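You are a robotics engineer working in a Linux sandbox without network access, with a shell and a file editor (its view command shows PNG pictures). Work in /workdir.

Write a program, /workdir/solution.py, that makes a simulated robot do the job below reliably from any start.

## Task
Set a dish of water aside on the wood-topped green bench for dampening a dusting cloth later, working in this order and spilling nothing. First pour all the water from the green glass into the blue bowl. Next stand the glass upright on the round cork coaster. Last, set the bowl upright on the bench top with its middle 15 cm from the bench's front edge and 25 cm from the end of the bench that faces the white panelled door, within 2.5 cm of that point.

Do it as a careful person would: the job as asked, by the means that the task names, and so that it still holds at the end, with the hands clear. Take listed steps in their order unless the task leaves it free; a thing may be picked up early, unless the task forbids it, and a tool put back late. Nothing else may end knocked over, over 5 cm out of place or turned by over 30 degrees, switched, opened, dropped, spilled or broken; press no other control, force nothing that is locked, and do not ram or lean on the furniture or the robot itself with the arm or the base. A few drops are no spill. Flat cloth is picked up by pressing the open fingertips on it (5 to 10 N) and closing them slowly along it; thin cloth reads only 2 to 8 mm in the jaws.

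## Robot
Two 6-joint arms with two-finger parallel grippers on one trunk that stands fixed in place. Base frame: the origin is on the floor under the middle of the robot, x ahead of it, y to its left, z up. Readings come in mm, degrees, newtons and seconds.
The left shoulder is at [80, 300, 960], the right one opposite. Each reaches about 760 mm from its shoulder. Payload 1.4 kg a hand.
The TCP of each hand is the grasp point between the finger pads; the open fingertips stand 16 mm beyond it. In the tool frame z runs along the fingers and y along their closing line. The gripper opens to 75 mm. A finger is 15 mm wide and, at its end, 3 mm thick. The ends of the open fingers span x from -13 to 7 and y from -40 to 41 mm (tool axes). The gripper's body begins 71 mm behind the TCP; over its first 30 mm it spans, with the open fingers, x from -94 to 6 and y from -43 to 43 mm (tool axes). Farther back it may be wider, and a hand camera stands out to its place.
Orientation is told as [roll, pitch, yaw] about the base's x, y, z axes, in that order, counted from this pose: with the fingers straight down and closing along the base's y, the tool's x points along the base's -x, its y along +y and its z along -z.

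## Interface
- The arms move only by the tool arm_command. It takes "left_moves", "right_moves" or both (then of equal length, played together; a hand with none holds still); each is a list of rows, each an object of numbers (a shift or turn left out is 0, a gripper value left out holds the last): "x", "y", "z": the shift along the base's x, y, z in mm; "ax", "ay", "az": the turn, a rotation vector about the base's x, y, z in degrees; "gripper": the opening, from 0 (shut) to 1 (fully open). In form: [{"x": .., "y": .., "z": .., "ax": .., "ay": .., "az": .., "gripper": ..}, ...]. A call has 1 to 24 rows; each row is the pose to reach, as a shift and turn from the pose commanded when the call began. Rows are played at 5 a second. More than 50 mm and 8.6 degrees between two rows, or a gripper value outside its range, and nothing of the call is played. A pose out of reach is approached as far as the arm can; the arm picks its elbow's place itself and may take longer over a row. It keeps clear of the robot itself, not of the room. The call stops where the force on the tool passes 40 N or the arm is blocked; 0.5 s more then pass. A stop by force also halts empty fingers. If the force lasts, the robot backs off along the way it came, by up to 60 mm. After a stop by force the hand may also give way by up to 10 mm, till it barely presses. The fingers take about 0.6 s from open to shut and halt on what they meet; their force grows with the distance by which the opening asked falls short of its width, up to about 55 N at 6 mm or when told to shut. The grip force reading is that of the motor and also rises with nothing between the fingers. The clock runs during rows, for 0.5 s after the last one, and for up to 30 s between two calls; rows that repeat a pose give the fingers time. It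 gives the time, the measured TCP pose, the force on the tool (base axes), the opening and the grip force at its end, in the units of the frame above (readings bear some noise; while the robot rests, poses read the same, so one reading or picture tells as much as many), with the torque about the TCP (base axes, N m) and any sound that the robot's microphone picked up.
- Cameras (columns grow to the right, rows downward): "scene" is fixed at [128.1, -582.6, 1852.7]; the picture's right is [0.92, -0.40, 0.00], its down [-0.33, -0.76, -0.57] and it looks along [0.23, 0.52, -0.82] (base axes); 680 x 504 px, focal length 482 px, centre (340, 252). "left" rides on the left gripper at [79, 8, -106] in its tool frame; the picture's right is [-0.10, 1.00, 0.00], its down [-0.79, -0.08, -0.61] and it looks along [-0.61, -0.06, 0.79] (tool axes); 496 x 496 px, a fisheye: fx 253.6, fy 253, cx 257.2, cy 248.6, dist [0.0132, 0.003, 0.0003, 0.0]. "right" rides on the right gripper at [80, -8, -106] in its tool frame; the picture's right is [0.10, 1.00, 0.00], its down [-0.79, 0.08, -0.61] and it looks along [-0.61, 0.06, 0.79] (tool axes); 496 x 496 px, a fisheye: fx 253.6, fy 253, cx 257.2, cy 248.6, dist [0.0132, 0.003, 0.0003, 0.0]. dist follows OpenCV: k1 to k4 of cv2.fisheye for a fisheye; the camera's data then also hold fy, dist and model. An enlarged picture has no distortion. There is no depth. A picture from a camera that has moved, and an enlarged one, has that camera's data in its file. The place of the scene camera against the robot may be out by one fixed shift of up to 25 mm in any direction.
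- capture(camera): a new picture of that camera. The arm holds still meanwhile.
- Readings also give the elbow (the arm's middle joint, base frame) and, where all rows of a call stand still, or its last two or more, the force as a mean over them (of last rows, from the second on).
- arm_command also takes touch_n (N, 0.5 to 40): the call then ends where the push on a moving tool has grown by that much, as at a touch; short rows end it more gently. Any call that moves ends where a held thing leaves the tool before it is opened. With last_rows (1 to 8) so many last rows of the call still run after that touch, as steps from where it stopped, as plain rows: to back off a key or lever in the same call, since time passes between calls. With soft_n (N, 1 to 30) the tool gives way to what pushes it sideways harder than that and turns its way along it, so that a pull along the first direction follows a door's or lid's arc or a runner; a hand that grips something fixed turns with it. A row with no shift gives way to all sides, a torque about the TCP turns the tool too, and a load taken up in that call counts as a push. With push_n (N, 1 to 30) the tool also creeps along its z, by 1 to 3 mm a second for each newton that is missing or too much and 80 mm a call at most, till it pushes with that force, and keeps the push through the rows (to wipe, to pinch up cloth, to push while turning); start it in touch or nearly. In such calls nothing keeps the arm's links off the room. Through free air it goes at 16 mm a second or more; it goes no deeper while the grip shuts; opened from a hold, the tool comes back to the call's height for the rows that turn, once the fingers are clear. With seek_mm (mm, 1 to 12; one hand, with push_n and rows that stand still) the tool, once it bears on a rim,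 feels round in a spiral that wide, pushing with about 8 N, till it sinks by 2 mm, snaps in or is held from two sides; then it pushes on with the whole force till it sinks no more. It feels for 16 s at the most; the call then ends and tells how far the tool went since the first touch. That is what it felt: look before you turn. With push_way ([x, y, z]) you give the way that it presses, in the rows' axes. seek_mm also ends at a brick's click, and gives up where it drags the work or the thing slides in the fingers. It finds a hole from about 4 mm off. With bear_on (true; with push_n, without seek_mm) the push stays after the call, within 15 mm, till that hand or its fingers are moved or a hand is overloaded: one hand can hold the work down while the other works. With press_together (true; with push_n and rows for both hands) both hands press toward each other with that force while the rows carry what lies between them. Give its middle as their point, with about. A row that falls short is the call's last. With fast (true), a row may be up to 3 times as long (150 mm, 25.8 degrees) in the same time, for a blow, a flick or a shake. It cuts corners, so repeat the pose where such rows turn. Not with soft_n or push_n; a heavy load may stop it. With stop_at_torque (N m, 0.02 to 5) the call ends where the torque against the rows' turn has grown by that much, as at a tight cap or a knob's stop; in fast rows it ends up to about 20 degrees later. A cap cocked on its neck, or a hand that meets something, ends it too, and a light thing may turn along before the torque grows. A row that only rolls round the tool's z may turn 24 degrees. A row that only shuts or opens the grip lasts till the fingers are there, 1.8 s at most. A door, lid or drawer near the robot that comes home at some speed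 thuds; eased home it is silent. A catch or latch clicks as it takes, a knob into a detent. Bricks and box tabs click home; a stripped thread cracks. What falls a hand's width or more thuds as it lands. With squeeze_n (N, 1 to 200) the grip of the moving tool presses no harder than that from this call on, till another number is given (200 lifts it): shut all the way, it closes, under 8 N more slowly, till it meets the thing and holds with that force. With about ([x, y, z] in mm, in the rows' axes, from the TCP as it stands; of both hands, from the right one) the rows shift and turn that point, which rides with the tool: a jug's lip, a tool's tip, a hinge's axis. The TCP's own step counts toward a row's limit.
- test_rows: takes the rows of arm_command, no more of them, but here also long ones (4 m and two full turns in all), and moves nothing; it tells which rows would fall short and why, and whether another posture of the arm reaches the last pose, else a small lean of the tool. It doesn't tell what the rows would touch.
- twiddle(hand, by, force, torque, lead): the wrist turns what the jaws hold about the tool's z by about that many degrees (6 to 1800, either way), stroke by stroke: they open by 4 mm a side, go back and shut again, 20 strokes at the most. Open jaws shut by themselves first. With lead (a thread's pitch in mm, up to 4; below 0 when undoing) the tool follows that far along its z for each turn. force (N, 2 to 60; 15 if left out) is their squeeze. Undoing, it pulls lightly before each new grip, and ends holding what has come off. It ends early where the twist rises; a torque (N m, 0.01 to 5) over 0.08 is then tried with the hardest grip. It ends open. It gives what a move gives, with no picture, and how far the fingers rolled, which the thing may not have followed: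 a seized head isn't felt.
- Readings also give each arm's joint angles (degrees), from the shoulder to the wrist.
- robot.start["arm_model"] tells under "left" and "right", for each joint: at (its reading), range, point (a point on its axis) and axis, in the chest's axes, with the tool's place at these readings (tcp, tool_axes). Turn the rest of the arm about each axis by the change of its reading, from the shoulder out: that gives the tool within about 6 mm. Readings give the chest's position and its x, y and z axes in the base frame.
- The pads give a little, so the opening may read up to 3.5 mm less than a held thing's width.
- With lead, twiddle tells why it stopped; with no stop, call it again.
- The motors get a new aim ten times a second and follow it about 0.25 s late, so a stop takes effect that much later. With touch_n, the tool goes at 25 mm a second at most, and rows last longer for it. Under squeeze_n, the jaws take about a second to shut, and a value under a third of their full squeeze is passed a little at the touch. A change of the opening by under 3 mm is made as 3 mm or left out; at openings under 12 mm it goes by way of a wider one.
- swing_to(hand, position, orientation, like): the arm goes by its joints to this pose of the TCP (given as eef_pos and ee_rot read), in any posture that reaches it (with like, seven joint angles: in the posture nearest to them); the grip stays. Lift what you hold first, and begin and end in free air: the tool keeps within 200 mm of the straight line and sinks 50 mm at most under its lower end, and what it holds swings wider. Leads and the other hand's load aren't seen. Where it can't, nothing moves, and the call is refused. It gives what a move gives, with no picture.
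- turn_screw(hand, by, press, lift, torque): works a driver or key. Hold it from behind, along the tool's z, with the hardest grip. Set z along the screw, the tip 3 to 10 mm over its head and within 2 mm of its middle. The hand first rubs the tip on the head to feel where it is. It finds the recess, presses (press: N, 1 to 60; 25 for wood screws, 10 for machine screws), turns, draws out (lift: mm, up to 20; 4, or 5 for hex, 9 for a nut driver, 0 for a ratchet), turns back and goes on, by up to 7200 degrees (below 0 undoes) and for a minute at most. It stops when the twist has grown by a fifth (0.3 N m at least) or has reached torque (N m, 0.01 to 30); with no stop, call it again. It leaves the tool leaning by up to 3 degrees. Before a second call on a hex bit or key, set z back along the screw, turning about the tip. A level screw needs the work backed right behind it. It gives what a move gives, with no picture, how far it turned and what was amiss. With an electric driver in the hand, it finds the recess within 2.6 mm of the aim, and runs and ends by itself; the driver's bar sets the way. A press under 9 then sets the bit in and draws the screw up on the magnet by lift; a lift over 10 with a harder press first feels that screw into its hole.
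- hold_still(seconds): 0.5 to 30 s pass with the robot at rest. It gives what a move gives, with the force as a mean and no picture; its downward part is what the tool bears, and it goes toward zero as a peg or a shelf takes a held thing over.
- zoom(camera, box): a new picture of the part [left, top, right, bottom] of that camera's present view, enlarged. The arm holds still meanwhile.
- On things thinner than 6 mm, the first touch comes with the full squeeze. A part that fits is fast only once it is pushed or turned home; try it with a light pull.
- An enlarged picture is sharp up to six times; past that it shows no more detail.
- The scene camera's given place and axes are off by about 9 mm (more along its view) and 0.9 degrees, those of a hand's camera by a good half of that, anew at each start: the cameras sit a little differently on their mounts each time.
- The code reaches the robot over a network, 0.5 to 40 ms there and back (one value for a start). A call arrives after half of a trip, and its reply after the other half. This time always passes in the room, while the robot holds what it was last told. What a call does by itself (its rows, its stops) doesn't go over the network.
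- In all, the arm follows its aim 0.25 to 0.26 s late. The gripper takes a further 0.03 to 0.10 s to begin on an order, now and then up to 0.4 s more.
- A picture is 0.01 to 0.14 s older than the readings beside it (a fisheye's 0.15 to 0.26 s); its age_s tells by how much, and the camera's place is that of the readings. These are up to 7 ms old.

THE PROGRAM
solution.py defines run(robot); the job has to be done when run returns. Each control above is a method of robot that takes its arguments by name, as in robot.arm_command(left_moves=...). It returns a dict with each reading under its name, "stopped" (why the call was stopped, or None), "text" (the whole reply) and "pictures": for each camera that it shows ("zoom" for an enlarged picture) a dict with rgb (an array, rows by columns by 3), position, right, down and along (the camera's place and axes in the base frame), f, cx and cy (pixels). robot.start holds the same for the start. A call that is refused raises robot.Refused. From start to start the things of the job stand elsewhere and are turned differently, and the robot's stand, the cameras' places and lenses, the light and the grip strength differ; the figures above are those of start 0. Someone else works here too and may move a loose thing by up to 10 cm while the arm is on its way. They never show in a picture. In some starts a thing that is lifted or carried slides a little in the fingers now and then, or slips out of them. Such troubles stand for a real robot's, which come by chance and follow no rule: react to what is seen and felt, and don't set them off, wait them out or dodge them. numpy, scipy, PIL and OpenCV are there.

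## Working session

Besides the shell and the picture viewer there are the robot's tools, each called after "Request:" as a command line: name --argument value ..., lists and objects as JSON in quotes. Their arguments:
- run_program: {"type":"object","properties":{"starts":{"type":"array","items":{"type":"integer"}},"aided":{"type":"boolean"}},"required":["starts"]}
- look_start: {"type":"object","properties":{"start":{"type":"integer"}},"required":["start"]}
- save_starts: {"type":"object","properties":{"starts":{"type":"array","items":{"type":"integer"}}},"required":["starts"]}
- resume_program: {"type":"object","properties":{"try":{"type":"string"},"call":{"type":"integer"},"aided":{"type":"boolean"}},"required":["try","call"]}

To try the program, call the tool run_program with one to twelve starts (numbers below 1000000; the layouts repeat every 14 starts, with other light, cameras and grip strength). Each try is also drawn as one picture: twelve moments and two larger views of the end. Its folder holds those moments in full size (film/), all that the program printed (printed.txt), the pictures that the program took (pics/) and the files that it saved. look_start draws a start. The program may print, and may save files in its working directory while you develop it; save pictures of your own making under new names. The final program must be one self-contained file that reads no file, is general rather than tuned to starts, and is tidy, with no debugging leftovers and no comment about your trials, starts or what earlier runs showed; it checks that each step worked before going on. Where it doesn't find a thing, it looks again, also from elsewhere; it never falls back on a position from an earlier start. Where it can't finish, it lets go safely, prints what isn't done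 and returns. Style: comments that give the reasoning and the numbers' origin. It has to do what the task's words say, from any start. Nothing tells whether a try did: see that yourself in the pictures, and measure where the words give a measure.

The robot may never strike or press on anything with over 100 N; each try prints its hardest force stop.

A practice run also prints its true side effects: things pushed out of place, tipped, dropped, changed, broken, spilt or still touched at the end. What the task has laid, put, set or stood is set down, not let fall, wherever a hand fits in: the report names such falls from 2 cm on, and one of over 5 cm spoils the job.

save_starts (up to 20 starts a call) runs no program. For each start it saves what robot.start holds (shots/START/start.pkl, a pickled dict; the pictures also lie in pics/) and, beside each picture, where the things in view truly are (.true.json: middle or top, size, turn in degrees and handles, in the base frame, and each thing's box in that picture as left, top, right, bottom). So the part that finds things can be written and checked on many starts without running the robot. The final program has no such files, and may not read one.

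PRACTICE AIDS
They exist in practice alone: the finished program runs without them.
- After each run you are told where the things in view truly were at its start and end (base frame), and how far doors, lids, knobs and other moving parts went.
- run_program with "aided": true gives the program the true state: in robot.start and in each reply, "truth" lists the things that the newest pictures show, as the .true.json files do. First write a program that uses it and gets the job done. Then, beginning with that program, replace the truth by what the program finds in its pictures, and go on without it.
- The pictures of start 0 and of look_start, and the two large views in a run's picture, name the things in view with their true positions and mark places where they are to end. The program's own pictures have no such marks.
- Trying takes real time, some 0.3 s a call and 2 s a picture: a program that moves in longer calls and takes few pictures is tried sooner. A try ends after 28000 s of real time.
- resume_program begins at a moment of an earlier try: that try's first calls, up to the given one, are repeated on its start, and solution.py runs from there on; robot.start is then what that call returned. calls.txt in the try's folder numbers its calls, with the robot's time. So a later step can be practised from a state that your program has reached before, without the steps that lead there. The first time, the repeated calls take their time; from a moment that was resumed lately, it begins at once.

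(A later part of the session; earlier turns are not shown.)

```bash
cd /workdir; ls; ls runs; cat build.sh; wc -l src/*.py dev/*.py; cat src/a_head.py src/b_arm.py
```

```text
build.sh
dev
pics
runs
shots
solution.py
src
start0
tmp
002_start4
003_start0
004_start0
005_start0
006_start1
006_start10
006_start12
006_start13
006_start2
006_start3
006_start4
006_start5
006_start6
006_start7
006_start8
006_start9
007_start0
008_start0
009_start1
009_start3
009_start4
009_start8
010_start1
cd /workdir; cat src/a_head.py src/b_arm.py src/c_sight.py src/d_plan.py src/e_job.py dev/devlog.py > solution.py; python3 -c "import ast;ast.parse(open('/workdir/solution.py').read())"
   106 src/a_head.py
   237 src/b_arm.py
   502 src/c_sight.py
   244 src/d_plan.py
   341 src/e_job.py
    27 dev/an1.py
    15 dev/an2.py
    30 dev/an3.py
    69 dev/base.py
    14 dev/c1.py
   127 dev/cal1.py
    70 dev/cal2.py
    13 dev/ce.py
     9 dev/cl.py
    36 dev/devlog.py
    28 dev/e1.py
    24 dev/e2.py
    59 dev/e3.py
    16 dev/e4.py
    65 dev/fing.py
    15 dev/gather.py
    49 dev/kin.py
    13 dev/logger.py
     7 dev/m2.py
    30 dev/mock.py
    13 dev/r2.py
    21 dev/r3.py
    46 dev/replay.py
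    57 dev/rp.py
    12 dev/t1.py
    18 dev/t2.py
    27 dev/t3.py
    14 dev/t4.py
    18 dev/t5.py
    26 dev/t6.py
    16 dev/t7.py
    41 dev/t8.py
    11 dev/tile.py
    13 dev/tr.py
  2479 total
"""Pour the green glass into the blue bowl, stand the glass on the coaster, set the bowl aside.

The left hand takes the glass from the side and the right hand takes the bowl by its rim.
Things are found by fitting their known outlines to the pictures of all three cameras at
once, and are looked for afresh before every step, since someone may have moved them.
Units: mm, degrees, newtons, in the base frame unless "tool frame" is said.
"""
import math

import cv2
import numpy as np
from scipy.sparse.csgraph import dijkstra
from scipy.spatial.distance import cdist
from scipy.spatial.transform import Rotation

UP = np.array([0.0, 0.0, 1.0])


class GiveUp(Exception):
    """A step cannot be done safely."""


class Interrupted(Exception):
    """A move went wrong: the hand met something, fell short, or is losing what it holds."""


class Changed(Exception):
    """Something is no longer where the plan took it to be."""


# ---------------------------------------------------------------- geometry

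def norm(v):
    return np.linalg.norm(v, axis=-1)


def unit(v):
    v = np.asarray(v, float)
    return v / norm(v)[..., None]


def turn(vector):
    """Matrices of rotation vectors."""
    vector = np.radians(np.asarray(vector, float))
    return Rotation.from_rotvec(vector.reshape(-1, 3)).as_matrix().reshape(vector.shape + (3,))


def turn_of(matrix):
    return np.degrees(Rotation.from_matrix(matrix).as_rotvec())


def about(axis, angle):
    """Matrices of turns about the x, y or z axis (0, 1, 2)."""
    angle = np.radians(angle)
    i, j = (axis + 1) % 3, (axis + 2) % 3
    matrix = np.zeros(np.shape(angle) + (3, 3))
    matrix[..., axis, axis] = 1
    matrix[..., i, i] = matrix[..., j, j] = np.cos(angle)
    matrix[..., j, i] = np.sin(angle)
    matrix[..., i, j] = -matrix[..., j, i]
    return matrix


def apply(matrix, vector):
    return (matrix @ np.asarray(vector, float)[..., None])[..., 0]


def placed(origin, axes, points):
    """A body's points in the frame in which its origin and axes are given."""
    return origin[..., None, :] + points @ np.swapaxes(axes, -1, -2)


def heading(azimuth):
    """Level unit vectors."""
    return about(2, azimuth)[..., 0]


def azimuth_of(vector):
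    return np.degrees(np.arctan2(vector[..., 1], vector[..., 0]))


def angle_between(a, b):
    return np.degrees(np.arccos(np.clip(np.sum(unit(a) * unit(b), -1), -1, 1)))


def circle(count):
    return heading(np.arange(count) * 360 / count)


def grid(*values):
    """All combinations, one a row."""
    return np.stack(np.meshgrid(*values, indexing="ij"), -1).reshape(-1, len(values)).astype(float)


def ramp(value, zero, one):
    return np.clip((value - zero) / (one - zero), 0, 1)


FINGERS_DOWN = np.diag([-1.0, 1.0, -1.0])  # the tool's axes at roll = pitch = yaw = 0


def tool_axes(yaw, dip):
    """Fingers toward the azimuth yaw, dip degrees below level, closing level, camera underneath."""
    return about(2, yaw) @ about(1, np.asarray(dip) - 90) @ FINGERS_DOWN


# ---------------------------------------------------------------- the arms

# Link sizes and joint ranges of robot.start["arm_model"]. The joints are counted here as base
# yaw, shoulder, elbow, wrist pitch, wrist swing and roll, with the same signs for both arms.
UPPER_ARM = 264.0
FOREARM = np.array([245.0, 0.0, 60.0])
WRIST_LINK = 74.0
WRIST_TO_TCP = np.array([44.0, 0.0, 166.3])
JOINT_LOW = np.array([-140.0, -88.0, 14.0, -88.0, -88.0, -118.0])  # elbow 14 = stretched straight
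JOINT_HIGH = np.array([140.0, 118.0, 175.0, 88.0, 88.0, 118.0])

# How far the joints trail their command: N m per radian under a load, and degrees by friction
# (about two thirds of the lag read in free moves, so that making up for it never overshoots).
STIFFNESS = np.array([80.0, 80.0, 80.0, 13.5, 11.0, 11.0])
FRICTION = np.array([0.2, 0.35, 0.55, 0.45, 0.3, 0.3])

ROW_MM, ROW_DEGREES, CALL_ROWS = 45.0, 8.0, 24  # just inside the limits of arm_command
JAW_MM = 75.0


class Posture:
    """Forward kinematics of one arm (side +1 left, -1 right) for any number of joint sets."""

    def __init__(self, side, q, shift=0.0):
        yaw, lean, bend, pitch, swing, roll = np.moveaxis(np.asarray(q, float), -1, 0)
        self.side = side
        self.plane = about(2, yaw)
        self.shoulder = np.array([60.0, 300.0 * side, 960.0]) + shift + 20 * self.plane[..., 0]
        self.elbow = self.shoulder + UPPER_ARM * (self.plane @ about(1, lean))[..., 2]
        self.wrist = self.elbow + self.plane @ about(1, lean + bend - 90) @ FOREARM
        self.link = self.plane @ about(1, lean + bend + pitch - 90)
        self.knuckle = self.wrist + WRIST_LINK * self.link[..., 0]
        self.axes = self.link @ about(2, swing) @ tool_axes(0, 0) @ about(2, roll)
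        self.tcp = self.knuckle + self.axes @ WRIST_TO_TCP

    def joints(self):
        """A point on each joint's axis, and that axis."""
        across = self.plane[..., 1]
        points = (self.shoulder - 20 * self.plane[..., 0], self.shoulder, self.elbow, self.wrist,
                  self.knuckle, self.knuckle)
        axes = (self.plane[..., 2], across, across, across, self.link[..., 2], self.axes[..., 2])
        return np.stack(points, -2), np.stack(axes, -2)

    def balls(self, width):
        """Middles and radii of balls that cover the hand (as in hand_balls) and then the arm."""
        hand = hand_balls(self.side, width)
        links = [(self.knuckle + 60 * self.link[..., 2], 45), (self.wrist, 50), (self.elbow, 55)]
        links += [(self.wrist + k / 5 * (self.elbow - self.wrist), 44) for k in range(1, 5)]
        links += [(self.elbow + k / 4 * (self.shoulder - self.elbow), 48) for k in range(1, 5)]
        middles = [placed(self.tcp, self.axes, hand[:, :3]), np.stack([link[0] for link in links], -2)]
        return np.concatenate(middles, -2), np.r_[hand[:, 3], [link[1] for link in links]]


FINGER_BALLS, GRIPPER_BALLS, HAND_BALLS = 14, 27, 32  # the first so many balls of an arm


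def hand_balls(side, width):
    """Rows of x, y, z, radius in the tool frame: the given sizes of the gripper, and its looks."""
    finger = [(-3, 2, 7, 10), (-10, 5, -10, 15), (-8, 10, -32, 16), (-35, 8, -30, 16),
              (-10, 14, -52, 17), (-42, 14, -52, 17), (-80, 14, -55, 17)]
    fingers = [(x, sign * (y + width / 2), z, radius) for sign in (1, -1) for x, y, z, radius in finger]
    rail = [(x, y, -78, 19) for x in (-8, -46, -84) for y in (-32, 0, 32)]
    motor = [(-44, 0, -115, 34), (-44, 0, -145, 34), (-44, 0, -175, 42), (-84, 0, -100, 22)]
    camera = [(x, 4 * side, -124, 12) for x in (5, 25, 45, 65)] + [(88, 8 * side, -120, 17)]
    return np.array(fingers + rail + motor + camera, float)


def joints_for(side, tcp, axes):
    """Inverse kinematics, elbow up; NaN where a pose is too far away."""
    knuckle = tcp - axes @ WRIST_TO_TCP - np.array([60.0, 300.0 * side, 960.0])
    yaw = azimuth_of(knuckle)
    fingers = apply(about(2, -yaw), axes[..., 2])
    swing = np.degrees(np.arcsin(np.clip(fingers[..., 1], -1, 1)))
    dip = np.arctan2(-fingers[..., 2], fingers[..., 0])
    out = norm(knuckle[..., :2]) - WRIST_LINK * np.cos(dip) - 20
    up = knuckle[..., 2] + WRIST_LINK * np.sin(dip)
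    span, fore = np.hypot(out, up), norm(FOREARM)
    with np.errstate(invalid="ignore"):
        lift = np.arccos((UPPER_ARM ** 2 + span ** 2 - fore ** 2) / (2 * UPPER_ARM * span))
        inner = np.arccos((UPPER_ARM ** 2 + fore ** 2 - span ** 2) / (2 * UPPER_ARM * fore))
    lean = 90 - np.degrees(np.arctan2(up, out) + lift)
    bend = 180 + np.degrees(math.atan2(FOREARM[2], FOREARM[0]) - inner)
    unrolled = tool_axes(yaw, np.degrees(dip))[..., 0]
    roll = np.degrees(np.arctan2(-np.sum(unrolled * axes[..., 1], -1), np.sum(unrolled * axes[..., 0], -1)))
    return np.stack(np.broadcast_arrays(yaw, lean, bend, np.degrees(dip) - lean - bend + 90, swing, roll), -1)


def joint_room(q):
    """Degrees to the nearest end of a joint's range; negative for a pose that cannot be taken."""
    return np.nan_to_num(np.minimum(q - JOINT_LOW, JOINT_HIGH - q).min(-1), nan=-99)


def resample(side, path, step_mm, step_degrees):
    """A joint path cut into rows of even pace that start and end gently."""
    path = np.asarray(path, float)
    knots = np.arange(len(path))
    fine = np.linspace(0, knots[-1], 20 * knots[-1] + 1)
    dense = np.stack([np.interp(fine, knots, column) for column in path.T], -1)
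    pose = Posture(side, dense)
    shift = norm(np.diff(pose.tcp, axis=0)) / step_mm
    twist = norm(turn_of(pose.axes[1:] @ pose.axes[:-1].transpose(0, 2, 1))) / step_degrees
    done = np.r_[0, np.cumsum(np.maximum(shift, twist) + 1e-9)]
    count = int(math.ceil(done[-1])) + 2
    pace = np.minimum(np.minimum(np.arange(1, count + 1), np.arange(count, 0, -1)), 3)
    marks = np.cumsum(pace) / pace.sum() * done[-1]
    return np.stack([np.interp(marks, done, column) for column in dense.T], -1)


class Link:
    """The robot, and its newest readings."""

    def __init__(self, robot):
        self.robot = robot
        self.readings = robot.start

    def call(self, name, **arguments):
        reply = getattr(self.robot, name)(**arguments)
        if "left_eef_pos" in reply:
            self.readings = reply
        return reply


class Arm:
    """Moves one arm so that its readings, not just its commands, follow a path of joint angles."""

    def __init__(self, link, name):
        self.link, self.name = link, name
        self.side = 1 if name == "left" else -1
        self.commanded = self.pose
        self.weight = 0.0  # of what the hand carries ...
        self.weight_at = np.zeros(3)  # ... and where it acts, tool frame
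        self.trim = np.zeros(6)  # joint lag that the sag model leaves unexplained
        self.offset, self.shift = np.zeros(6), np.zeros(3)  # true against read: joints, and the whole arm

    @property
    def pose(self):
        readings = self.link.readings
        axes = Rotation.from_euler("xyz", readings[self.name + "_ee_rot"], degrees=True).as_matrix()
        return np.array(readings[self.name + "_eef_pos"], float), axes @ FINGERS_DOWN

    @property
    def q(self):
        angles = np.array(self.link.readings[self.name + "_joint angles"], float)
        mirror = self.side
        return np.array([-mirror * angles[0], angles[1], angles[3], angles[4],
                         mirror * (angles[5] - 90), -mirror * angles[6]])

    @property
    def width(self):
        return self.link.readings[self.name + "_gripper_width"]

    def posture(self, q=None):
        """Where the arm truly is at the joint readings q."""
        return Posture(self.side, (self.q if q is None else q) + self.offset, self.shift)

    def joints_for(self, tcp, axes):
        """The joint readings at which the tool truly has this pose."""
        return joints_for(self.side, tcp - self.shift, axes) - self.offset

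    def sag(self, q):
        """Degrees by which each joint gives way per newton carried."""
        pose = Posture(self.side, q)
        points, axes = pose.joints()
        lever = ((pose.tcp + pose.axes @ self.weight_at)[..., None, :] - points) / 1000
        return np.degrees(np.sum(axes * np.cross(lever, -UP), -1) / STIFFNESS)

    def _command(self, targets, **options):
        """Play commanded joint sets as rows, splitting any step that is too long for one row."""
        poses = [self.commanded]
        for q in np.clip(targets, JOINT_LOW + 0.5, JOINT_HIGH - 0.5):
            pose = Posture(self.side, q)
            tcp, axes = poses[-1]
            shift, twist = pose.tcp - tcp, turn_of(pose.axes @ axes.T)
            parts = int(max(norm(shift) / ROW_MM, norm(twist) / ROW_DEGREES)) + 1
            poses += [(tcp + shift * k / parts, turn(twist * k / parts) @ axes) for k in range(1, parts + 1)]
        for chunk in np.array_split(np.arange(1, len(poses)), math.ceil((len(poses) - 1) / CALL_ROWS)):
            tcp, axes = self.commanded
            rows = [dict(zip(("x", "y", "z", "ax", "ay", "az"),
                             np.r_[poses[k][0] - tcp, turn_of(poses[k][1] @ axes.T)].tolist())) for k in chunk]
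            reply = self.link.call("arm_command", **{self.name + "_moves": rows}, **options)
            if reply["stopped"]:
                # The command stays on the rows' line, as far along as the tool got.
                got = Posture(self.side, self.q - self.weight * self.sag(self.q))
                self.commanded = min(poses[chunk[0] - 1:chunk[-1] + 1], key=lambda pose: norm(
                    pose[0] - got.tcp) + 3 * norm(turn_of(pose[1] @ got.axes.T)))
                raise Interrupted(reply["stopped"])
            self.commanded = poses[chunk[-1]]

    def play(self, rows, weight=None, **options):
        """Follow joint sets, one a row, with the weight borne changing evenly to the one given."""
        rows = np.asarray(rows, float)
        weights = np.linspace(self.weight, self.weight if weight is None else weight, len(rows) + 1)[1:]
        self.weight = weights[-1]
        aims = rows - weights[:, None] * self.sag(rows) - self.trim
        # Lead each joint by its friction while it moves, and take the lead off at the end, or
        # the joint would creep on.
        lead, leads = np.zeros(6), []
        for step in np.diff(np.vstack([self.q, rows]), axis=0):
            lead = np.clip(lead + 4 * step, -FRICTION, FRICTION)
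            leads.append(lead)
        self._command(np.vstack([aims + leads, aims[-1] + lead, aims[-1]]), **options)

    def miss(self, q):
        """How far the tool is from the pose of q; a degree counts as 2 mm, as at the hand's camera."""
        pose, (tcp, axes) = Posture(self.side, q), self.pose
        return max(norm(pose.tcp - tcp), 2 * norm(turn_of(pose.axes @ axes.T)))

    def settle(self, q, within):
        for _ in range(3):
            if self.miss(q) <= within:
                return
            self.learn(q)
            self.play([q])

    def learn(self, q):
        """Take the lag behind q into account: first as a wrong weight, the rest joint by joint."""
        lag = np.clip(self.q - q, -4, 4)
        if self.weight:
            sag = self.sag(q)
            extra = float(sag @ lag / (sag @ sag))
            self.weight = max(self.weight + extra, 0.1)
            lag = lag - extra * sag
        self.trim = np.clip(self.trim + 0.8 * lag, -2.5, 2.5)

    def move(self, path, step_mm=30, step_degrees=6, within=None):
        """Go along a joint path from where the arm is."""
        path = np.vstack([self.q, np.reshape(path, (-1, 6))])
        if not self.weight and np.abs(path[-1] - path[0]).max() > 20:
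            self.trim = np.zeros(6)
        self.play(resample(self.side, path, step_mm, step_degrees))
        if within:
            self.settle(path[-1], within)

    def grip(self, width, **options):
        self.link.call("arm_command", **{self.name + "_moves": [{"gripper": width / JAW_MM}] * 2}, **options)
```

```bash
cd /workdir; cat src/c_sight.py
```

```text
# ---------------------------------------------------------------- what things look like

# The bench frame has its origin on the top at the front corner by the door, x to the wall and y
# along the front edge. The robot faces the bench, with the door to its right. Sizes of the
# furniture and of the things are measured from their outlines in pictures.
BENCH_HEIGHT, BENCH_DEPTH, BENCH_SLAB = 900.0, 576.5, 30.0
WORK_LENGTH = 1150.0  # of the bench from the door end that is within the arms' reach

# Straight stretches of an open finger's outline as its hand's camera sees it, tool frame.
FINGER_EDGES = np.array([[(-33.4, 37.5, -21.7), (-12.0, 37.5, 9.8)],
                         [(6.5, 39.9, 12.9), (6.5, 43.5, -7.6)],
                         [(6.5, 46.0, -16.3), (6.5, 56.6, -41.7)]])

# A tint is a set of weights on log red, green and blue that gives more inside an outline than
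# outside it, and the pixels by which the blurred edge then reads too far in.
WOOD_TINT, FINGER_TINT = ((1.0, -1.0, 0.0), 0.4), ((-0.1, -0.1, -0.1), 0.0)


class Thing:
    """A round thing, given as rings of (radius, height)."""

    def __init__(self, name, rings, tint):
        self.name, self.rings, self.tint = name, np.array(rings, float), tint
        self.radius, self.height = self.rings.max(0)
        self.flat = self.height < 10
        self.holder = None  # the arm in whose tool frame its pose is kept, else the base frame
        self.rest = np.eye(3)  # its axes in that frame, but for a small estimated tilt
        self.known = False
        self.seen = self.missed = False  # in the last look: found; place in plain view but empty

    def surface(self, count):
        return np.concatenate([radius * circle(count) + height * UP for radius, height in self.rings])

    def rim_points(self, feet, axes, eye):
        """For many poses at once, 24 points round the outline and the way out of it at each."""
        middle, axes = feet + axes * self.height / 2, axes[:, None]
        ray = unit(middle - eye)[:, None]
        side = unit(np.cross(ray, axes) + 1e-9)
        turns = circle(12) @ about(2, 15).T
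        out = turns[:, :1] * side + turns[:, 1:2] * np.cross(side, ray)
        along = np.sum(out * axes, -1, keepdims=True)
        radial = out - along * axes
        rings = self.rings[np.argmax(along * self.rings[:, 1] + norm(radial)[..., None] * self.rings[:, 0], -1)]
        points = feet[:, None] + rings[..., 1:] * axes + rings[..., :1] * unit(radial)
        if self.flat:
            out = radial
        points, out = (np.concatenate([a, (a + np.roll(a, 1, 1)) / 2], 1) for a in (points, unit(out)))
        if self.flat:
            return middle[:, None] + self.radius * unit(out) + axes * self.height / 2, unit(out)
        return points, unit(out)

    def outline(self, eye, count=48):
        """Points evenly spread along the outline seen from eye, and its direction there; own frame."""
        points = self.surface(72)
        ahead = unit(points.mean(0) - eye)
        side = unit(np.cross(ahead, UP) + 1e-9)
        depth = np.maximum((points - eye) @ ahead, 1.0)
        flat = (points - eye) @ np.transpose([side, np.cross(ahead, side)]) / depth[:, None]
        hull = cv2.convexHull((1000 * flat).astype(np.float32), returnPoints=False)[:, 0]
        following = np.roll(hull, -1)
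        done = np.r_[0, np.cumsum(norm(flat[following] - flat[hull]))]
        part, k = np.modf(np.interp((np.arange(count) + 0.5) / count * done[-1], done, np.arange(len(done))))
        start, end = points[hull[k.astype(int)]], points[following[k.astype(int)]]
        return start + part[:, None] * (end - start), end - start


def colour_maps(logs, wood):
    """How much each pixel looks like each thing, 0 to 1.

    Hues are log ratios counted from those of the bench's wood, which takes out the camera's
    colour cast. As (green/red, blue/green) they are about: glass (0.5, 0), bowl (0.55, 0.75),
    the can's print (1, 0.4), its lid and all that is grey (0.25, 0.35), cupboard (0.37, 0.3).
    Cork is barely yellower than the wood, but brighter, and is told by the step at its rim.
    """
    green, blue = logs[..., 1] - logs[..., 0] - wood[0], logs[..., 2] - logs[..., 1] - wood[1]
    return {"bench": ramp(green, 0.16, 0.06),
            "glass": ramp(green - blue, 0.1, 0.25) * ramp(blue, 0.32, 0.2),
            "bowl": ramp(blue, 0.42, 0.58) * ramp(green, 0.1, 0.3),
            "can": ramp(blue, 0.15, 0.25) * ramp(blue, 0.6, 0.5) * (0.8 + 0.2 * ramp(green, 0.45, 0.7)),
            "coaster": (logs[..., 1] + 2 * np.clip(green, -0.1, 0.08)) / 0.15}


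class View:
    """One picture, with its lens."""

    def __init__(self, camera, picture, wood=None):
        self.camera = camera
        self.origin = np.array(picture["position"], float)
        self.axes = Rotation.from_matrix(np.transpose([picture[k] for k in ("right", "down", "along")])).as_matrix()
        self.focus = np.array([picture["f"], picture.get("fy", picture["f"])])
        self.centre = np.array([picture["cx"], picture["cy"]])
        self.bend = picture["dist"] if picture.get("model") == "fisheye" else None
        # The blur takes out the grain, and the 4 keeps the logarithms of dark pixels tame.
        self.colour = cv2.GaussianBlur(picture["rgb"].astype(np.float32), (0, 0), 0.7) + 4
        if self.bend is not None:
            rows, columns = np.indices(self.colour.shape[:2])
            self.colour[np.hypot(columns - self.centre[0], rows - self.centre[1]) > 280] = np.nan  # unlit corners
        logs = np.log(self.colour)
        if wood is None:  # the bench is the reddest wide surface in the room
            hues = np.diff(logs[np.isfinite(logs[..., 0])], axis=-1)
            wood = np.median(hues[hues[:, 0] < np.percentile(hues[:, 0], 4) + 0.06], 0).astype(np.float32)
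        self.wood = wood
        self.maps = colour_maps(logs, wood)

    def pixels(self, rays):
        across, depth = rays[..., :2], rays[..., 2:]
        if self.bend is None:
            return self.centre + self.focus * across / np.maximum(depth, 1e-3 * norm(rays)[..., None])
        radius = norm(across)[..., None] + 1e-12
        angle = np.arctan2(radius, depth)
        return self.centre + self.focus * across / radius * angle * np.polyval([*self.bend[::-1], 1], angle ** 2)

    def sample(self, image, rays):
        """Values of an image along rays given as a table; NaN outside the picture."""
        return cv2.remap(image, self.pixels(rays).astype(np.float32), None, cv2.INTER_LINEAR,
                         borderMode=cv2.BORDER_CONSTANT, borderValue=(np.nan,) * 4)

    def edges(self, rays, normals, spans, tint):
        """Pixels outward along each normal to where the tint steps down; NaN where it doesn't."""
        half = int(2 * spans.max()) + 7
        offsets = np.arange(-half, half + 1) / 2
        angles = offsets[:, None] / self.focus[0]
        colours = self.sample(self.colour, rays[:, None] * np.cos(angles) + normals[:, None] * np.sin(angles))
        values = np.log(colours) @ tint[0]
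        steps = np.nan_to_num(values[:, 2:-10] - values[:, 10:-2])
        nearness = np.exp(-(offsets[6:-6] / spans[:, None]) ** 2) * (np.abs(offsets[6:-6]) <= spans[:, None])
        rows, best = np.arange(len(rays)), np.argmax(steps * nearness, 1)
        # Colours mix linearly across a blurred edge, so the share of the inner one places it finely.
        window = colours[rows[:, None], best[:, None] + np.arange(13)]
        window = window - window[:, -1:]
        share = np.sum(window * window[:, :1], -1) / (np.sum(window[:, :1] ** 2, -1) + 1e-6)
        found = offsets[best + 6] + (np.clip(share, 0, 1).sum(1) - 6.5) / 2 + tint[1]
        return np.where(steps[rows, best] > 0.07, found, np.nan)


# ---------------------------------------------------------------- where things are

class Belief:
    """A joint Gaussian estimate of named groups of numbers."""

    def __init__(self):
        self.mean, self.cov, self.index = np.zeros(0), np.zeros((0, 0)), {}

    def copy(self):
        twin = Belief()
        twin.mean, twin.cov, twin.index = self.mean.copy(), self.cov.copy(), self.index
        return twin

    def reset(self, name, mean, sigma):
        if name not in self.index:
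            self.index[name] = np.arange(len(sigma)) + len(self.mean)
            self.mean, self.cov = np.pad(self.mean, (0, len(sigma))), np.pad(self.cov, (0, len(sigma)))
        i = self.index[name]
        self.mean[i] = mean
        self.cov[i] = self.cov[:, i] = 0
        self.blur(name, sigma)

    def blur(self, name, sigma):
        """Allow for changes: one spread for each number, or rows of numbers that change together."""
        changes = np.diag(sigma) if np.ndim(sigma) == 1 else sigma
        self.cov[np.ix_(self.index[name], self.index[name])] += changes.T @ changes

    def given(self, slopes, values, weights):
        """The estimate after measurements values = slopes @ numbers, and how badly they fit it."""
        known = np.linalg.inv(self.cov)
        surprise = values - slopes @ self.mean
        after = self.copy()
        after.cov = np.linalg.inv(known + (slopes.T * weights) @ slopes)
        step = after.cov @ (slopes.T @ (weights * surprise))
        after.mean += step
        return after, step @ known @ step + weights @ (surprise - slopes @ step) ** 2


# Spreads of a thing's foot (x, y, z) and tilt (two angles): as a search places it, and of a change.
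STANDING_FOUND, STANDING_MOVED = np.array([6, 6, 0.3, 0.05, 0.05]), np.array([50, 50, 0.3, 0.05, 0.05])
HELD_FOUND = np.array([2, 3, 2, 1.5, 1.5])


class World:
    """Keeps one estimate of the bench, the things, the cameras' mounts and the arms' errors.

    An arm's readings are off by some degrees in each joint and by a shift of the whole arm.
    The bench's edges and the things' outlines, seen from several postures, tell these errors,
    and the fingers' outlines tell how each camera sits on its hand.
    """

    def __init__(self, link, arms):
        self.link, self.arms = link, {arm.name: arm for arm in arms}
        self.glass = Thing("glass", [(27.7, -1), (33.9, 131)], ((-1.0, 1.4, -0.4), 0.9))
        self.bowl = Thing("bowl", [(29, 0), (42, 12), (54, 22), (57, 32), (65.2, 63)], ((-0.5, 0.0, 0.5), 0.45))
        self.can = Thing("can", [(31.6, 7), (32.7, 105), (26.7, 123)], ((-1.0, 1.0, 0.0), 0.0))
        self.coaster = Thing("coaster", [(48, 5.5)], ((-1.0, 2.0, 0.0), 0.5))
        self.things = [self.glass, self.bowl, self.can, self.coaster]
        self.front_known = self.end_known = False
        self.wood, self.mounts, self.last_q = {}, {}, {}
        self.belief = Belief()
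        self.belief.reset("bench", (400, -450, 0), (200, 200, 1))  # front, end, yaw
        self.belief.reset("scene", 0, (15, 15, 15, 0.8, 0.8, 0.8))  # shift, turn
        for arm in arms:
            (tcp, axes), view = arm.pose, View(arm.name, link.robot.start["pictures"][arm.name])
            self.mounts[arm.name] = (view.origin - tcp) @ axes, axes.T @ view.axes
            self.last_q[arm.name] = arm.q
            self.belief.reset(arm.name, 0, (0.7, 0.6, 0.7, 3, 2, 2.5, 12, 6, 5))  # joints, shift
            self.belief.reset(arm.name + " camera", 0, (5, 5, 5, 0.4, 0.4, 0.4))
        for thing in self.things:
            self.belief.reset(thing.name, 0, STANDING_MOVED)

    # Frames are (origin, axes), worked out for the estimate or for a whole table of its variants.

    def numbers(self, name, state=None):
        return (self.belief.mean if state is None else state)[..., self.belief.index[name]]

    def frame(self, body, state=None):
        """Of the bench, a tool or a thing."""
        numbers = self.numbers(body if isinstance(body, str) else body.name, state)
        if body == "bench":
            return numbers * [1, 1, 0] + BENCH_HEIGHT * UP, about(2, numbers[..., 2])
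        if isinstance(body, Arm):
            posture = Posture(body.side, body.q + numbers[..., :6], numbers[..., 6:])
            return posture.tcp, posture.axes
        foot, axes = self.own_pose(body, state)
        if body.holder:
            tcp, tool = self.frame(body.holder, state)
            return tcp + apply(tool, foot), tool @ axes
        return foot, axes

    def own_pose(self, thing, state=None):
        numbers = self.numbers(thing.name, state)
        return numbers[..., :3], thing.rest @ about(0, numbers[..., 3]) @ about(1, numbers[..., 4])

    def foot(self, thing):
        return self.frame(thing)[0].copy()

    def in_bench(self, points):
        origin, axes = self.frame("bench")
        return (points - origin) @ axes

    def on_bench(self, x, y):
        origin, axes = self.frame("bench")
        return origin + np.multiply.outer(x, axes[:, 0]) + np.multiply.outer(y, axes[:, 1])

    def ground(self, points):
        """The points dropped onto the bench, or onto the coaster where that lies under them."""
        points = np.array(points, float)
        on_coaster = self.coaster.known & (norm((points - self.foot(self.coaster))[..., :2]) < self.coaster.radius)
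        points[..., 2] = BENCH_HEIGHT + self.coaster.height * on_coaster
        return points

    def camera(self, view, state=None):
        if view.camera == "scene":
            numbers = self.numbers("scene", state)
            return view.origin + numbers[..., :3], turn(numbers[..., 3:]) @ view.axes
        numbers = self.numbers(view.camera + " camera", state)
        (tcp, tool), (place, axes) = self.frame(self.arms[view.camera], state), self.mounts[view.camera]
        return tcp + apply(tool, place + numbers[..., :3]), tool @ turn(numbers[..., 3:]) @ axes

    def rays(self, view, points):
        origin, axes = self.camera(view)
        return (points - origin) @ axes

    def attach(self, thing, arm, spin):
        """From now on the thing rides with this arm's tool; its own x now heads toward spin."""
        foot, (tcp, tool) = self.foot(thing), self.frame(arm)
        thing.holder, thing.rest = arm, tool.T @ about(2, spin)
        self.belief.reset(thing.name, np.r_[(foot - tcp) @ tool, 0, 0], HELD_FOUND)

    def slips(self, thing):
        """How a held thing may shift between two looks: by 2.5 degrees about the pads, and by a mm or two."""
        foot, rest = self.own_pose(thing)
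        swivel = 2.5 * np.r_[np.radians([foot[2], 0, -foot[0]]), rest[1, :2]]
        return np.array([swivel, np.r_[2 * rest[:, 2], 0, 0], *np.diag([0.7, 0.3, 0.7, 0.3, 0.3])])

    def detach(self, thing):
        """From now on the thing stands where it is."""
        foot = self.ground(self.foot(thing))
        thing.holder, thing.rest = None, np.eye(3)
        self.belief.reset(thing.name, np.r_[foot, 0, 0], STANDING_FOUND)

    def look(self, *cameras):
        """Take a picture with each camera and bring the estimate up to date."""
        for thing in self.things:
            thing.seen = thing.missed = False
            if thing.holder:
                self.belief.blur(thing.name, self.slips(thing))
        for arm in self.arms.values():
            # Play and bending change the errors a little from one posture to the next.
            change = min(np.abs(arm.q - self.last_q[arm.name]).max() / 30, 1) ** 0.5
            self.belief.blur(arm.name, change * np.array([0.05, 0.05, 0.05, 0.15, 0.15, 0.15, 0.5, 0.5, 0.5]))
            self.last_q[arm.name] = arm.q
        for camera in cameras:
            view = View(camera, self.link.call("capture", camera=camera)["pictures"][camera], self.wood.get(camera))
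            self.wood[camera] = view.wood
            self.study(view)
        for arm in self.arms.values():
            arm.offset, arm.shift = np.split(self.numbers(arm.name), [6])

    def study(self, view):
        if not self.front_known:
            self.front_known = self.find_bench_edge(view, 0)
            if not self.front_known:
                return
        prior = self.belief.copy()
        self.fit(view, [], prior)
        if not self.end_known and self.find_bench_edge(view, 1):
            self.end_known = True
            prior.mean[prior.index["bench"][1]] = self.numbers("bench")[1]
        # Every thing is first fitted as if it had been moved, so that a move cannot mislead the fit.
        new = [thing for thing in self.things if not thing.known]
        found = [thing for thing in self.things if self.search(view, thing, prior)]

        def loosened(things):
            belief = prior.copy()
            for thing in things:
                belief.blur(thing.name, 6 * self.slips(thing) if thing.holder else STANDING_MOVED)
            return belief

        measured = self.fit(view, found, loosened(found))
        # Then only those count as moved that the picture cannot be explained without: chance
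        # lowers the misfit by 15 less than once in a hundred times.
        moved = [thing for thing in found if thing in new]
        while len(moved) < len(found):
            misfit = {thing: loosened(moved + [thing]).given(*measured)[1] for thing in found if thing not in moved}
            suspect = min(misfit, key=misfit.get)
            if loosened(moved).given(*measured)[1] - misfit[suspect] < 15:
                break
            moved.append(suspect)
        self.belief = loosened(moved).given(*measured)[0]
        self.fit(view, found, loosened(moved), rounds=1)
        for thing in found:
            if not (thing.holder or thing.flat):
                self.belief.mean[self.belief.index[thing.name][:3]] = self.ground(self.foot(thing))

    def find_bench_edge(self, view, which):
        """Scan for the front edge (0) or the end (1): the line with wood on its inner side only."""
        shifts = np.arange(-300, 300, 5.0)[:, None]
        along = np.linspace(30, (WORK_LENGTH, BENCH_DEPTH - 100)[which], 40)
        depths, sides = self.depths(view), []
        for inward in (15, -20):
            place = (shifts + inward, along)
            rays = self.rays(view, self.on_bench(*np.broadcast_arrays(*(place[::-1] if which else place))))
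            sides.append(np.where(view.sample(depths, rays) > norm(rays), view.sample(view.maps["bench"], rays), np.nan))
        score = np.nansum(sides[0] - sides[1], 1) / len(along)
        if score.max() < 0.3:
            return False
        numbers = self.numbers("bench")
        numbers[which] += shifts[score > 0.9 * score.max()].mean()
        self.belief.mean[self.belief.index["bench"]] = numbers
        return True

    def depths(self, view, but=None):
        """For each pixel, how far away the robot or a thing other than but hides what lies behind."""
        outlines = []
        for arm in self.arms.values():
            middles, radii = Posture(arm.side, arm.q + self.numbers(arm.name)[:6], self.numbers(arm.name)[6:]).balls(arm.width)
            own = arm.name == view.camera
            rays, radii = self.rays(view, middles[:GRIPPER_BALLS if own else None]), radii[:GRIPPER_BALLS if own else None]
            ahead = unit(rays)[:, None]
            side = unit(np.cross(ahead, [0.1, 1, 0]))
            rims = circle(12)[:, :1] * side + circle(12)[:, 1:2] * np.cross(ahead, side)
            outlines += zip(norm(rays) * (not own), rays[:, None] + rims * (radii[:, None, None] + 3 * (not own)))
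        for thing in self.things:
            if thing.known and thing is not but and not thing.flat:
                rays = self.rays(view, placed(*self.frame(thing), thing.surface(16) * [1.08, 1.08, 1.03]))
                outlines.append((norm(rays.mean(0)), rays))
        depths = np.full(view.colour.shape[:2], 1e4, np.float32)
        for depth, rays in sorted(outlines, key=lambda outline: -outline[0]):
            if unit(rays)[:, 2].min() > -0.2:
                cv2.fillConvexPoly(depths, cv2.convexHull(view.pixels(rays).round().astype(np.int32)), depth)
        return depths

    def likeness(self, view, thing, feet, axes, depths):
        """For each pose, the step in the thing's colour across its outline, and the share of it in view."""
        eye = self.camera(view)[0]
        points, out = thing.rim_points(feet, axes, eye)
        distance = norm(feet + axes * thing.height / 2 - eye)[:, None]
        sides = []
        for outward in (-4, 4) if thing.flat else (-11, 8):
            rays = self.rays(view, points + outward * out)
            sides.append(np.where(view.sample(depths, rays) > distance, view.sample(view.maps[thing.name], rays), np.nan))
        steps = np.clip(sides[0] - sides[1], -1, 1)
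        share = np.isfinite(steps).mean(1)
        # A small visible part proves little, however well it fits.
        return np.nansum(steps, 1) / steps.shape[1] / np.maximum(share, 0.8 if thing.flat else 0.6), share

    def search(self, view, thing, prior):
        """Try the thing at all places where it may be by now, and start its fit from the best."""
        foot, rest = self.own_pose(thing)
        eye = self.camera(view)[0]
        if thing.holder:  # between two flat fingers it can slide and swivel in their plane
            if thing.holder.name != view.camera:
                changes = np.zeros((1, 3))
            else:
                changes = grid(np.arange(-40, 41, 5), np.arange(-40, 41, 5), np.arange(-30, 31, 6))
            swivels = about(1, changes[:, 2])
            feet, rests = swivels @ foot + changes[:, [0, 0, 1]] * [1, 0, 1], swivels @ rest
            tcp, tool = self.frame(thing.holder)
            poses = tcp + feet @ tool.T, rests[..., 2] @ tool.T
        else:
            pitch = 4 if thing.flat else 8
            if thing.known:  # someone may move it by 100 mm, and the view may be off by some more
                offsets = grid(*[np.arange(-128, 129, pitch)] * 2)
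                feet = foot + np.pad(offsets[norm(offsets) <= 128], ((0, 0), (0, 1)))
            else:
                feet = self.on_bench(*grid(np.arange(20, BENCH_DEPTH - 20, pitch), np.arange(20, WORK_LENGTH, pitch)).T)
            feet = feet[self.in_bench(feet)[:, 0] > 10]
            if not thing.flat:
                feet = self.ground(feet)
            poses = feet, np.tile(UP, (len(feet), 1))
        if not len(feet):
            return False
        depths = self.depths(view, thing)
        parts = [self.likeness(view, thing, poses[0][k:k + 4000], poses[1][k:k + 4000], depths)
                 for k in range(0, len(feet), 4000)]
        score, share = np.concatenate(parts, 1)
        if thing.flat:  # from low down or far off it is a mere line, under 14 pixels wide
            steep = view.focus[0] * 2 * thing.radius * (eye - feet)[:, 2] / norm(eye - feet) ** 2 > 14
            score, share = score * steep, share * steep
        self.debug = (feet, score, share)
        # A thing in plain view scores 0.7 to 1, chance patterns up to 0.6. At its old place less
        # will do, and the better that place fits, or the less of it shows, the more another needs.
        best, distance = np.argmax(score), norm(feet - foot)
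        stay = np.argmax(score - 9 * (distance > 20))
        shown = share[np.argmin(distance)] if thing.known else 0
        if score[best] < 0.5 + 0.45 * max(score[stay] * thing.known, (1 - shown) / 2):
            best = stay
            if not thing.known or score[stay] < 0.45:
                thing.missed |= shown > 0.7 and score[stay] < 0.3
                return False
        near = (score > 0.9 * score[best]) & (norm(feet - feet[best]) < 30)
        if thing.holder:
            if len(feet) > 1:
                tilt = (swivels[best] @ rest)[:, 2] @ thing.rest
                angles = -math.degrees(math.atan2(tilt[1], tilt[2])), math.degrees(math.asin(tilt[0]))
                self.belief.reset(thing.name, np.r_[feet[best], angles], 2 * HELD_FOUND)
        else:
            self.belief.reset(thing.name, np.r_[feet[near, :2].mean(0), feet[best, 2], 0, 0], STANDING_FOUND)
            if thing.known:
                prior.mean[prior.index[thing.name][2]] = feet[best, 2]
            else:
                prior.reset(thing.name, self.numbers(thing.name), STANDING_FOUND)
        thing.known = thing.seen = True
        return True

    def outlines(self, view, things):
        """Edges to look for: body, points and directions in its frame, a point inside it, tint."""
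        eye = self.camera(view)[0]
        over = self.in_bench(eye)
        # An edge that the camera sees from outside the bench shows the slab's lower rim.
        front, end = -BENCH_SLAB * (over[0] < 0), -BENCH_SLAB * (over[1] < 0)
        first = 20 if self.end_known else 250
        lines = [((0, first, front), (0, WORK_LENGTH, front))]
        if self.end_known:
            lines.append(((20, 0, end), (BENCH_DEPTH - 100, 0, end)))
        if view.camera != "scene":  # from above, a shelf hides the back edge
            lines.append(((BENCH_DEPTH, first, 0), (BENCH_DEPTH, 900, 0)))
        for start, stop in np.array(lines, float):
            yield "bench", np.linspace(start, stop, 40), stop - start, np.array([BENCH_DEPTH / 2, 500, 0]), WOOD_TINT
        arm = self.arms.get(view.camera)
        if arm and arm.width > JAW_MM - 0.3 and not any(thing.holder for thing in self.things):
            for mirror in ([1, 1, 1], [1, -1, 1]):
                starts, stops = FINGER_EDGES[:, 0] * mirror, FINGER_EDGES[:, 1] * mirror
                yield (arm, np.linspace(starts, stops, 6).reshape(-1, 3), np.tile(stops - starts, (6, 1)),
                       np.array([-8.0, 44, -25]) * mirror, FINGER_TINT)
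        for thing in things:
            foot, axes = self.frame(thing)
            yield (thing, *thing.outline((eye - foot) @ axes), thing.rings[:, 1].mean() * UP, thing.tint)

    def fit(self, view, things, prior, rounds=5):
        """Pull the outlines onto the picture's edges, searching only as far as the estimate is unsure."""
        depths = {body: self.depths(view, body) for body in ["bench"] + things}
        self.edges = {}
        for _ in range(rounds):
            mean = self.belief.mean
            variants = np.vstack([mean, mean + 1e-3 * np.eye(len(mean))])
            eyes, cameras = self.camera(view, variants)
            found = []
            for body, points, directions, inside, tint in self.outlines(view, things):
                origins, axes = self.frame(body, variants)
                origins, axes = apply(cameras.transpose(0, 2, 1), origins - eyes), cameras.transpose(0, 2, 1) @ axes
                rays = placed(origins, axes, points)
                distance, middle, rays = norm(rays[0]), origins[0] + axes[0] @ inside, unit(rays)
                normals = unit(np.cross(directions @ axes[0].T, rays[0]))
                normals *= -np.sign(normals @ middle)[:, None]
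                slopes = np.sum((rays[1:] - rays[0]) * normals, -1).T * view.focus[0] / 1e-3
                unsure = np.sqrt(np.sum(slopes @ self.belief.cov * slopes, 1))
                offsets = view.edges(rays[0], normals, np.clip(3 * unsure, 3, 40), tint)
                use = np.isfinite(offsets)
                if not isinstance(body, Arm):
                    use &= view.sample(depths[body], rays[:1])[0] > (distance if body == "bench" else norm(middle))
                # An edge is good to half a pixel and half a millimetre. Neighbours err alike, so
                # a whole outline counts as eight points.
                scatter = np.maximum(np.hypot(0.5, 0.5 * view.focus[0] / distance), np.minimum(unsure, 12))
                found.append(np.c_[slopes, offsets + slopes @ mean, scatter, np.full(len(use), 8 / len(use))][use])
                self.edges[len(found)] = (body, rays[0][use], normals[use], offsets[use], points[use])
            found = np.vstack(found)
            slopes, (values, scatter, worth) = found[:, :-3], found[:, -3:].T
            for _ in range(4):  # stray edges lose their say
                weights = worth / (scatter ** 2 + (values - slopes @ self.belief.mean) ** 2 / 2)
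                weights *= weights * scatter ** 2 / worth
                self.belief = prior.given(slopes, values, weights)[0]
        return slopes, values, weights
```

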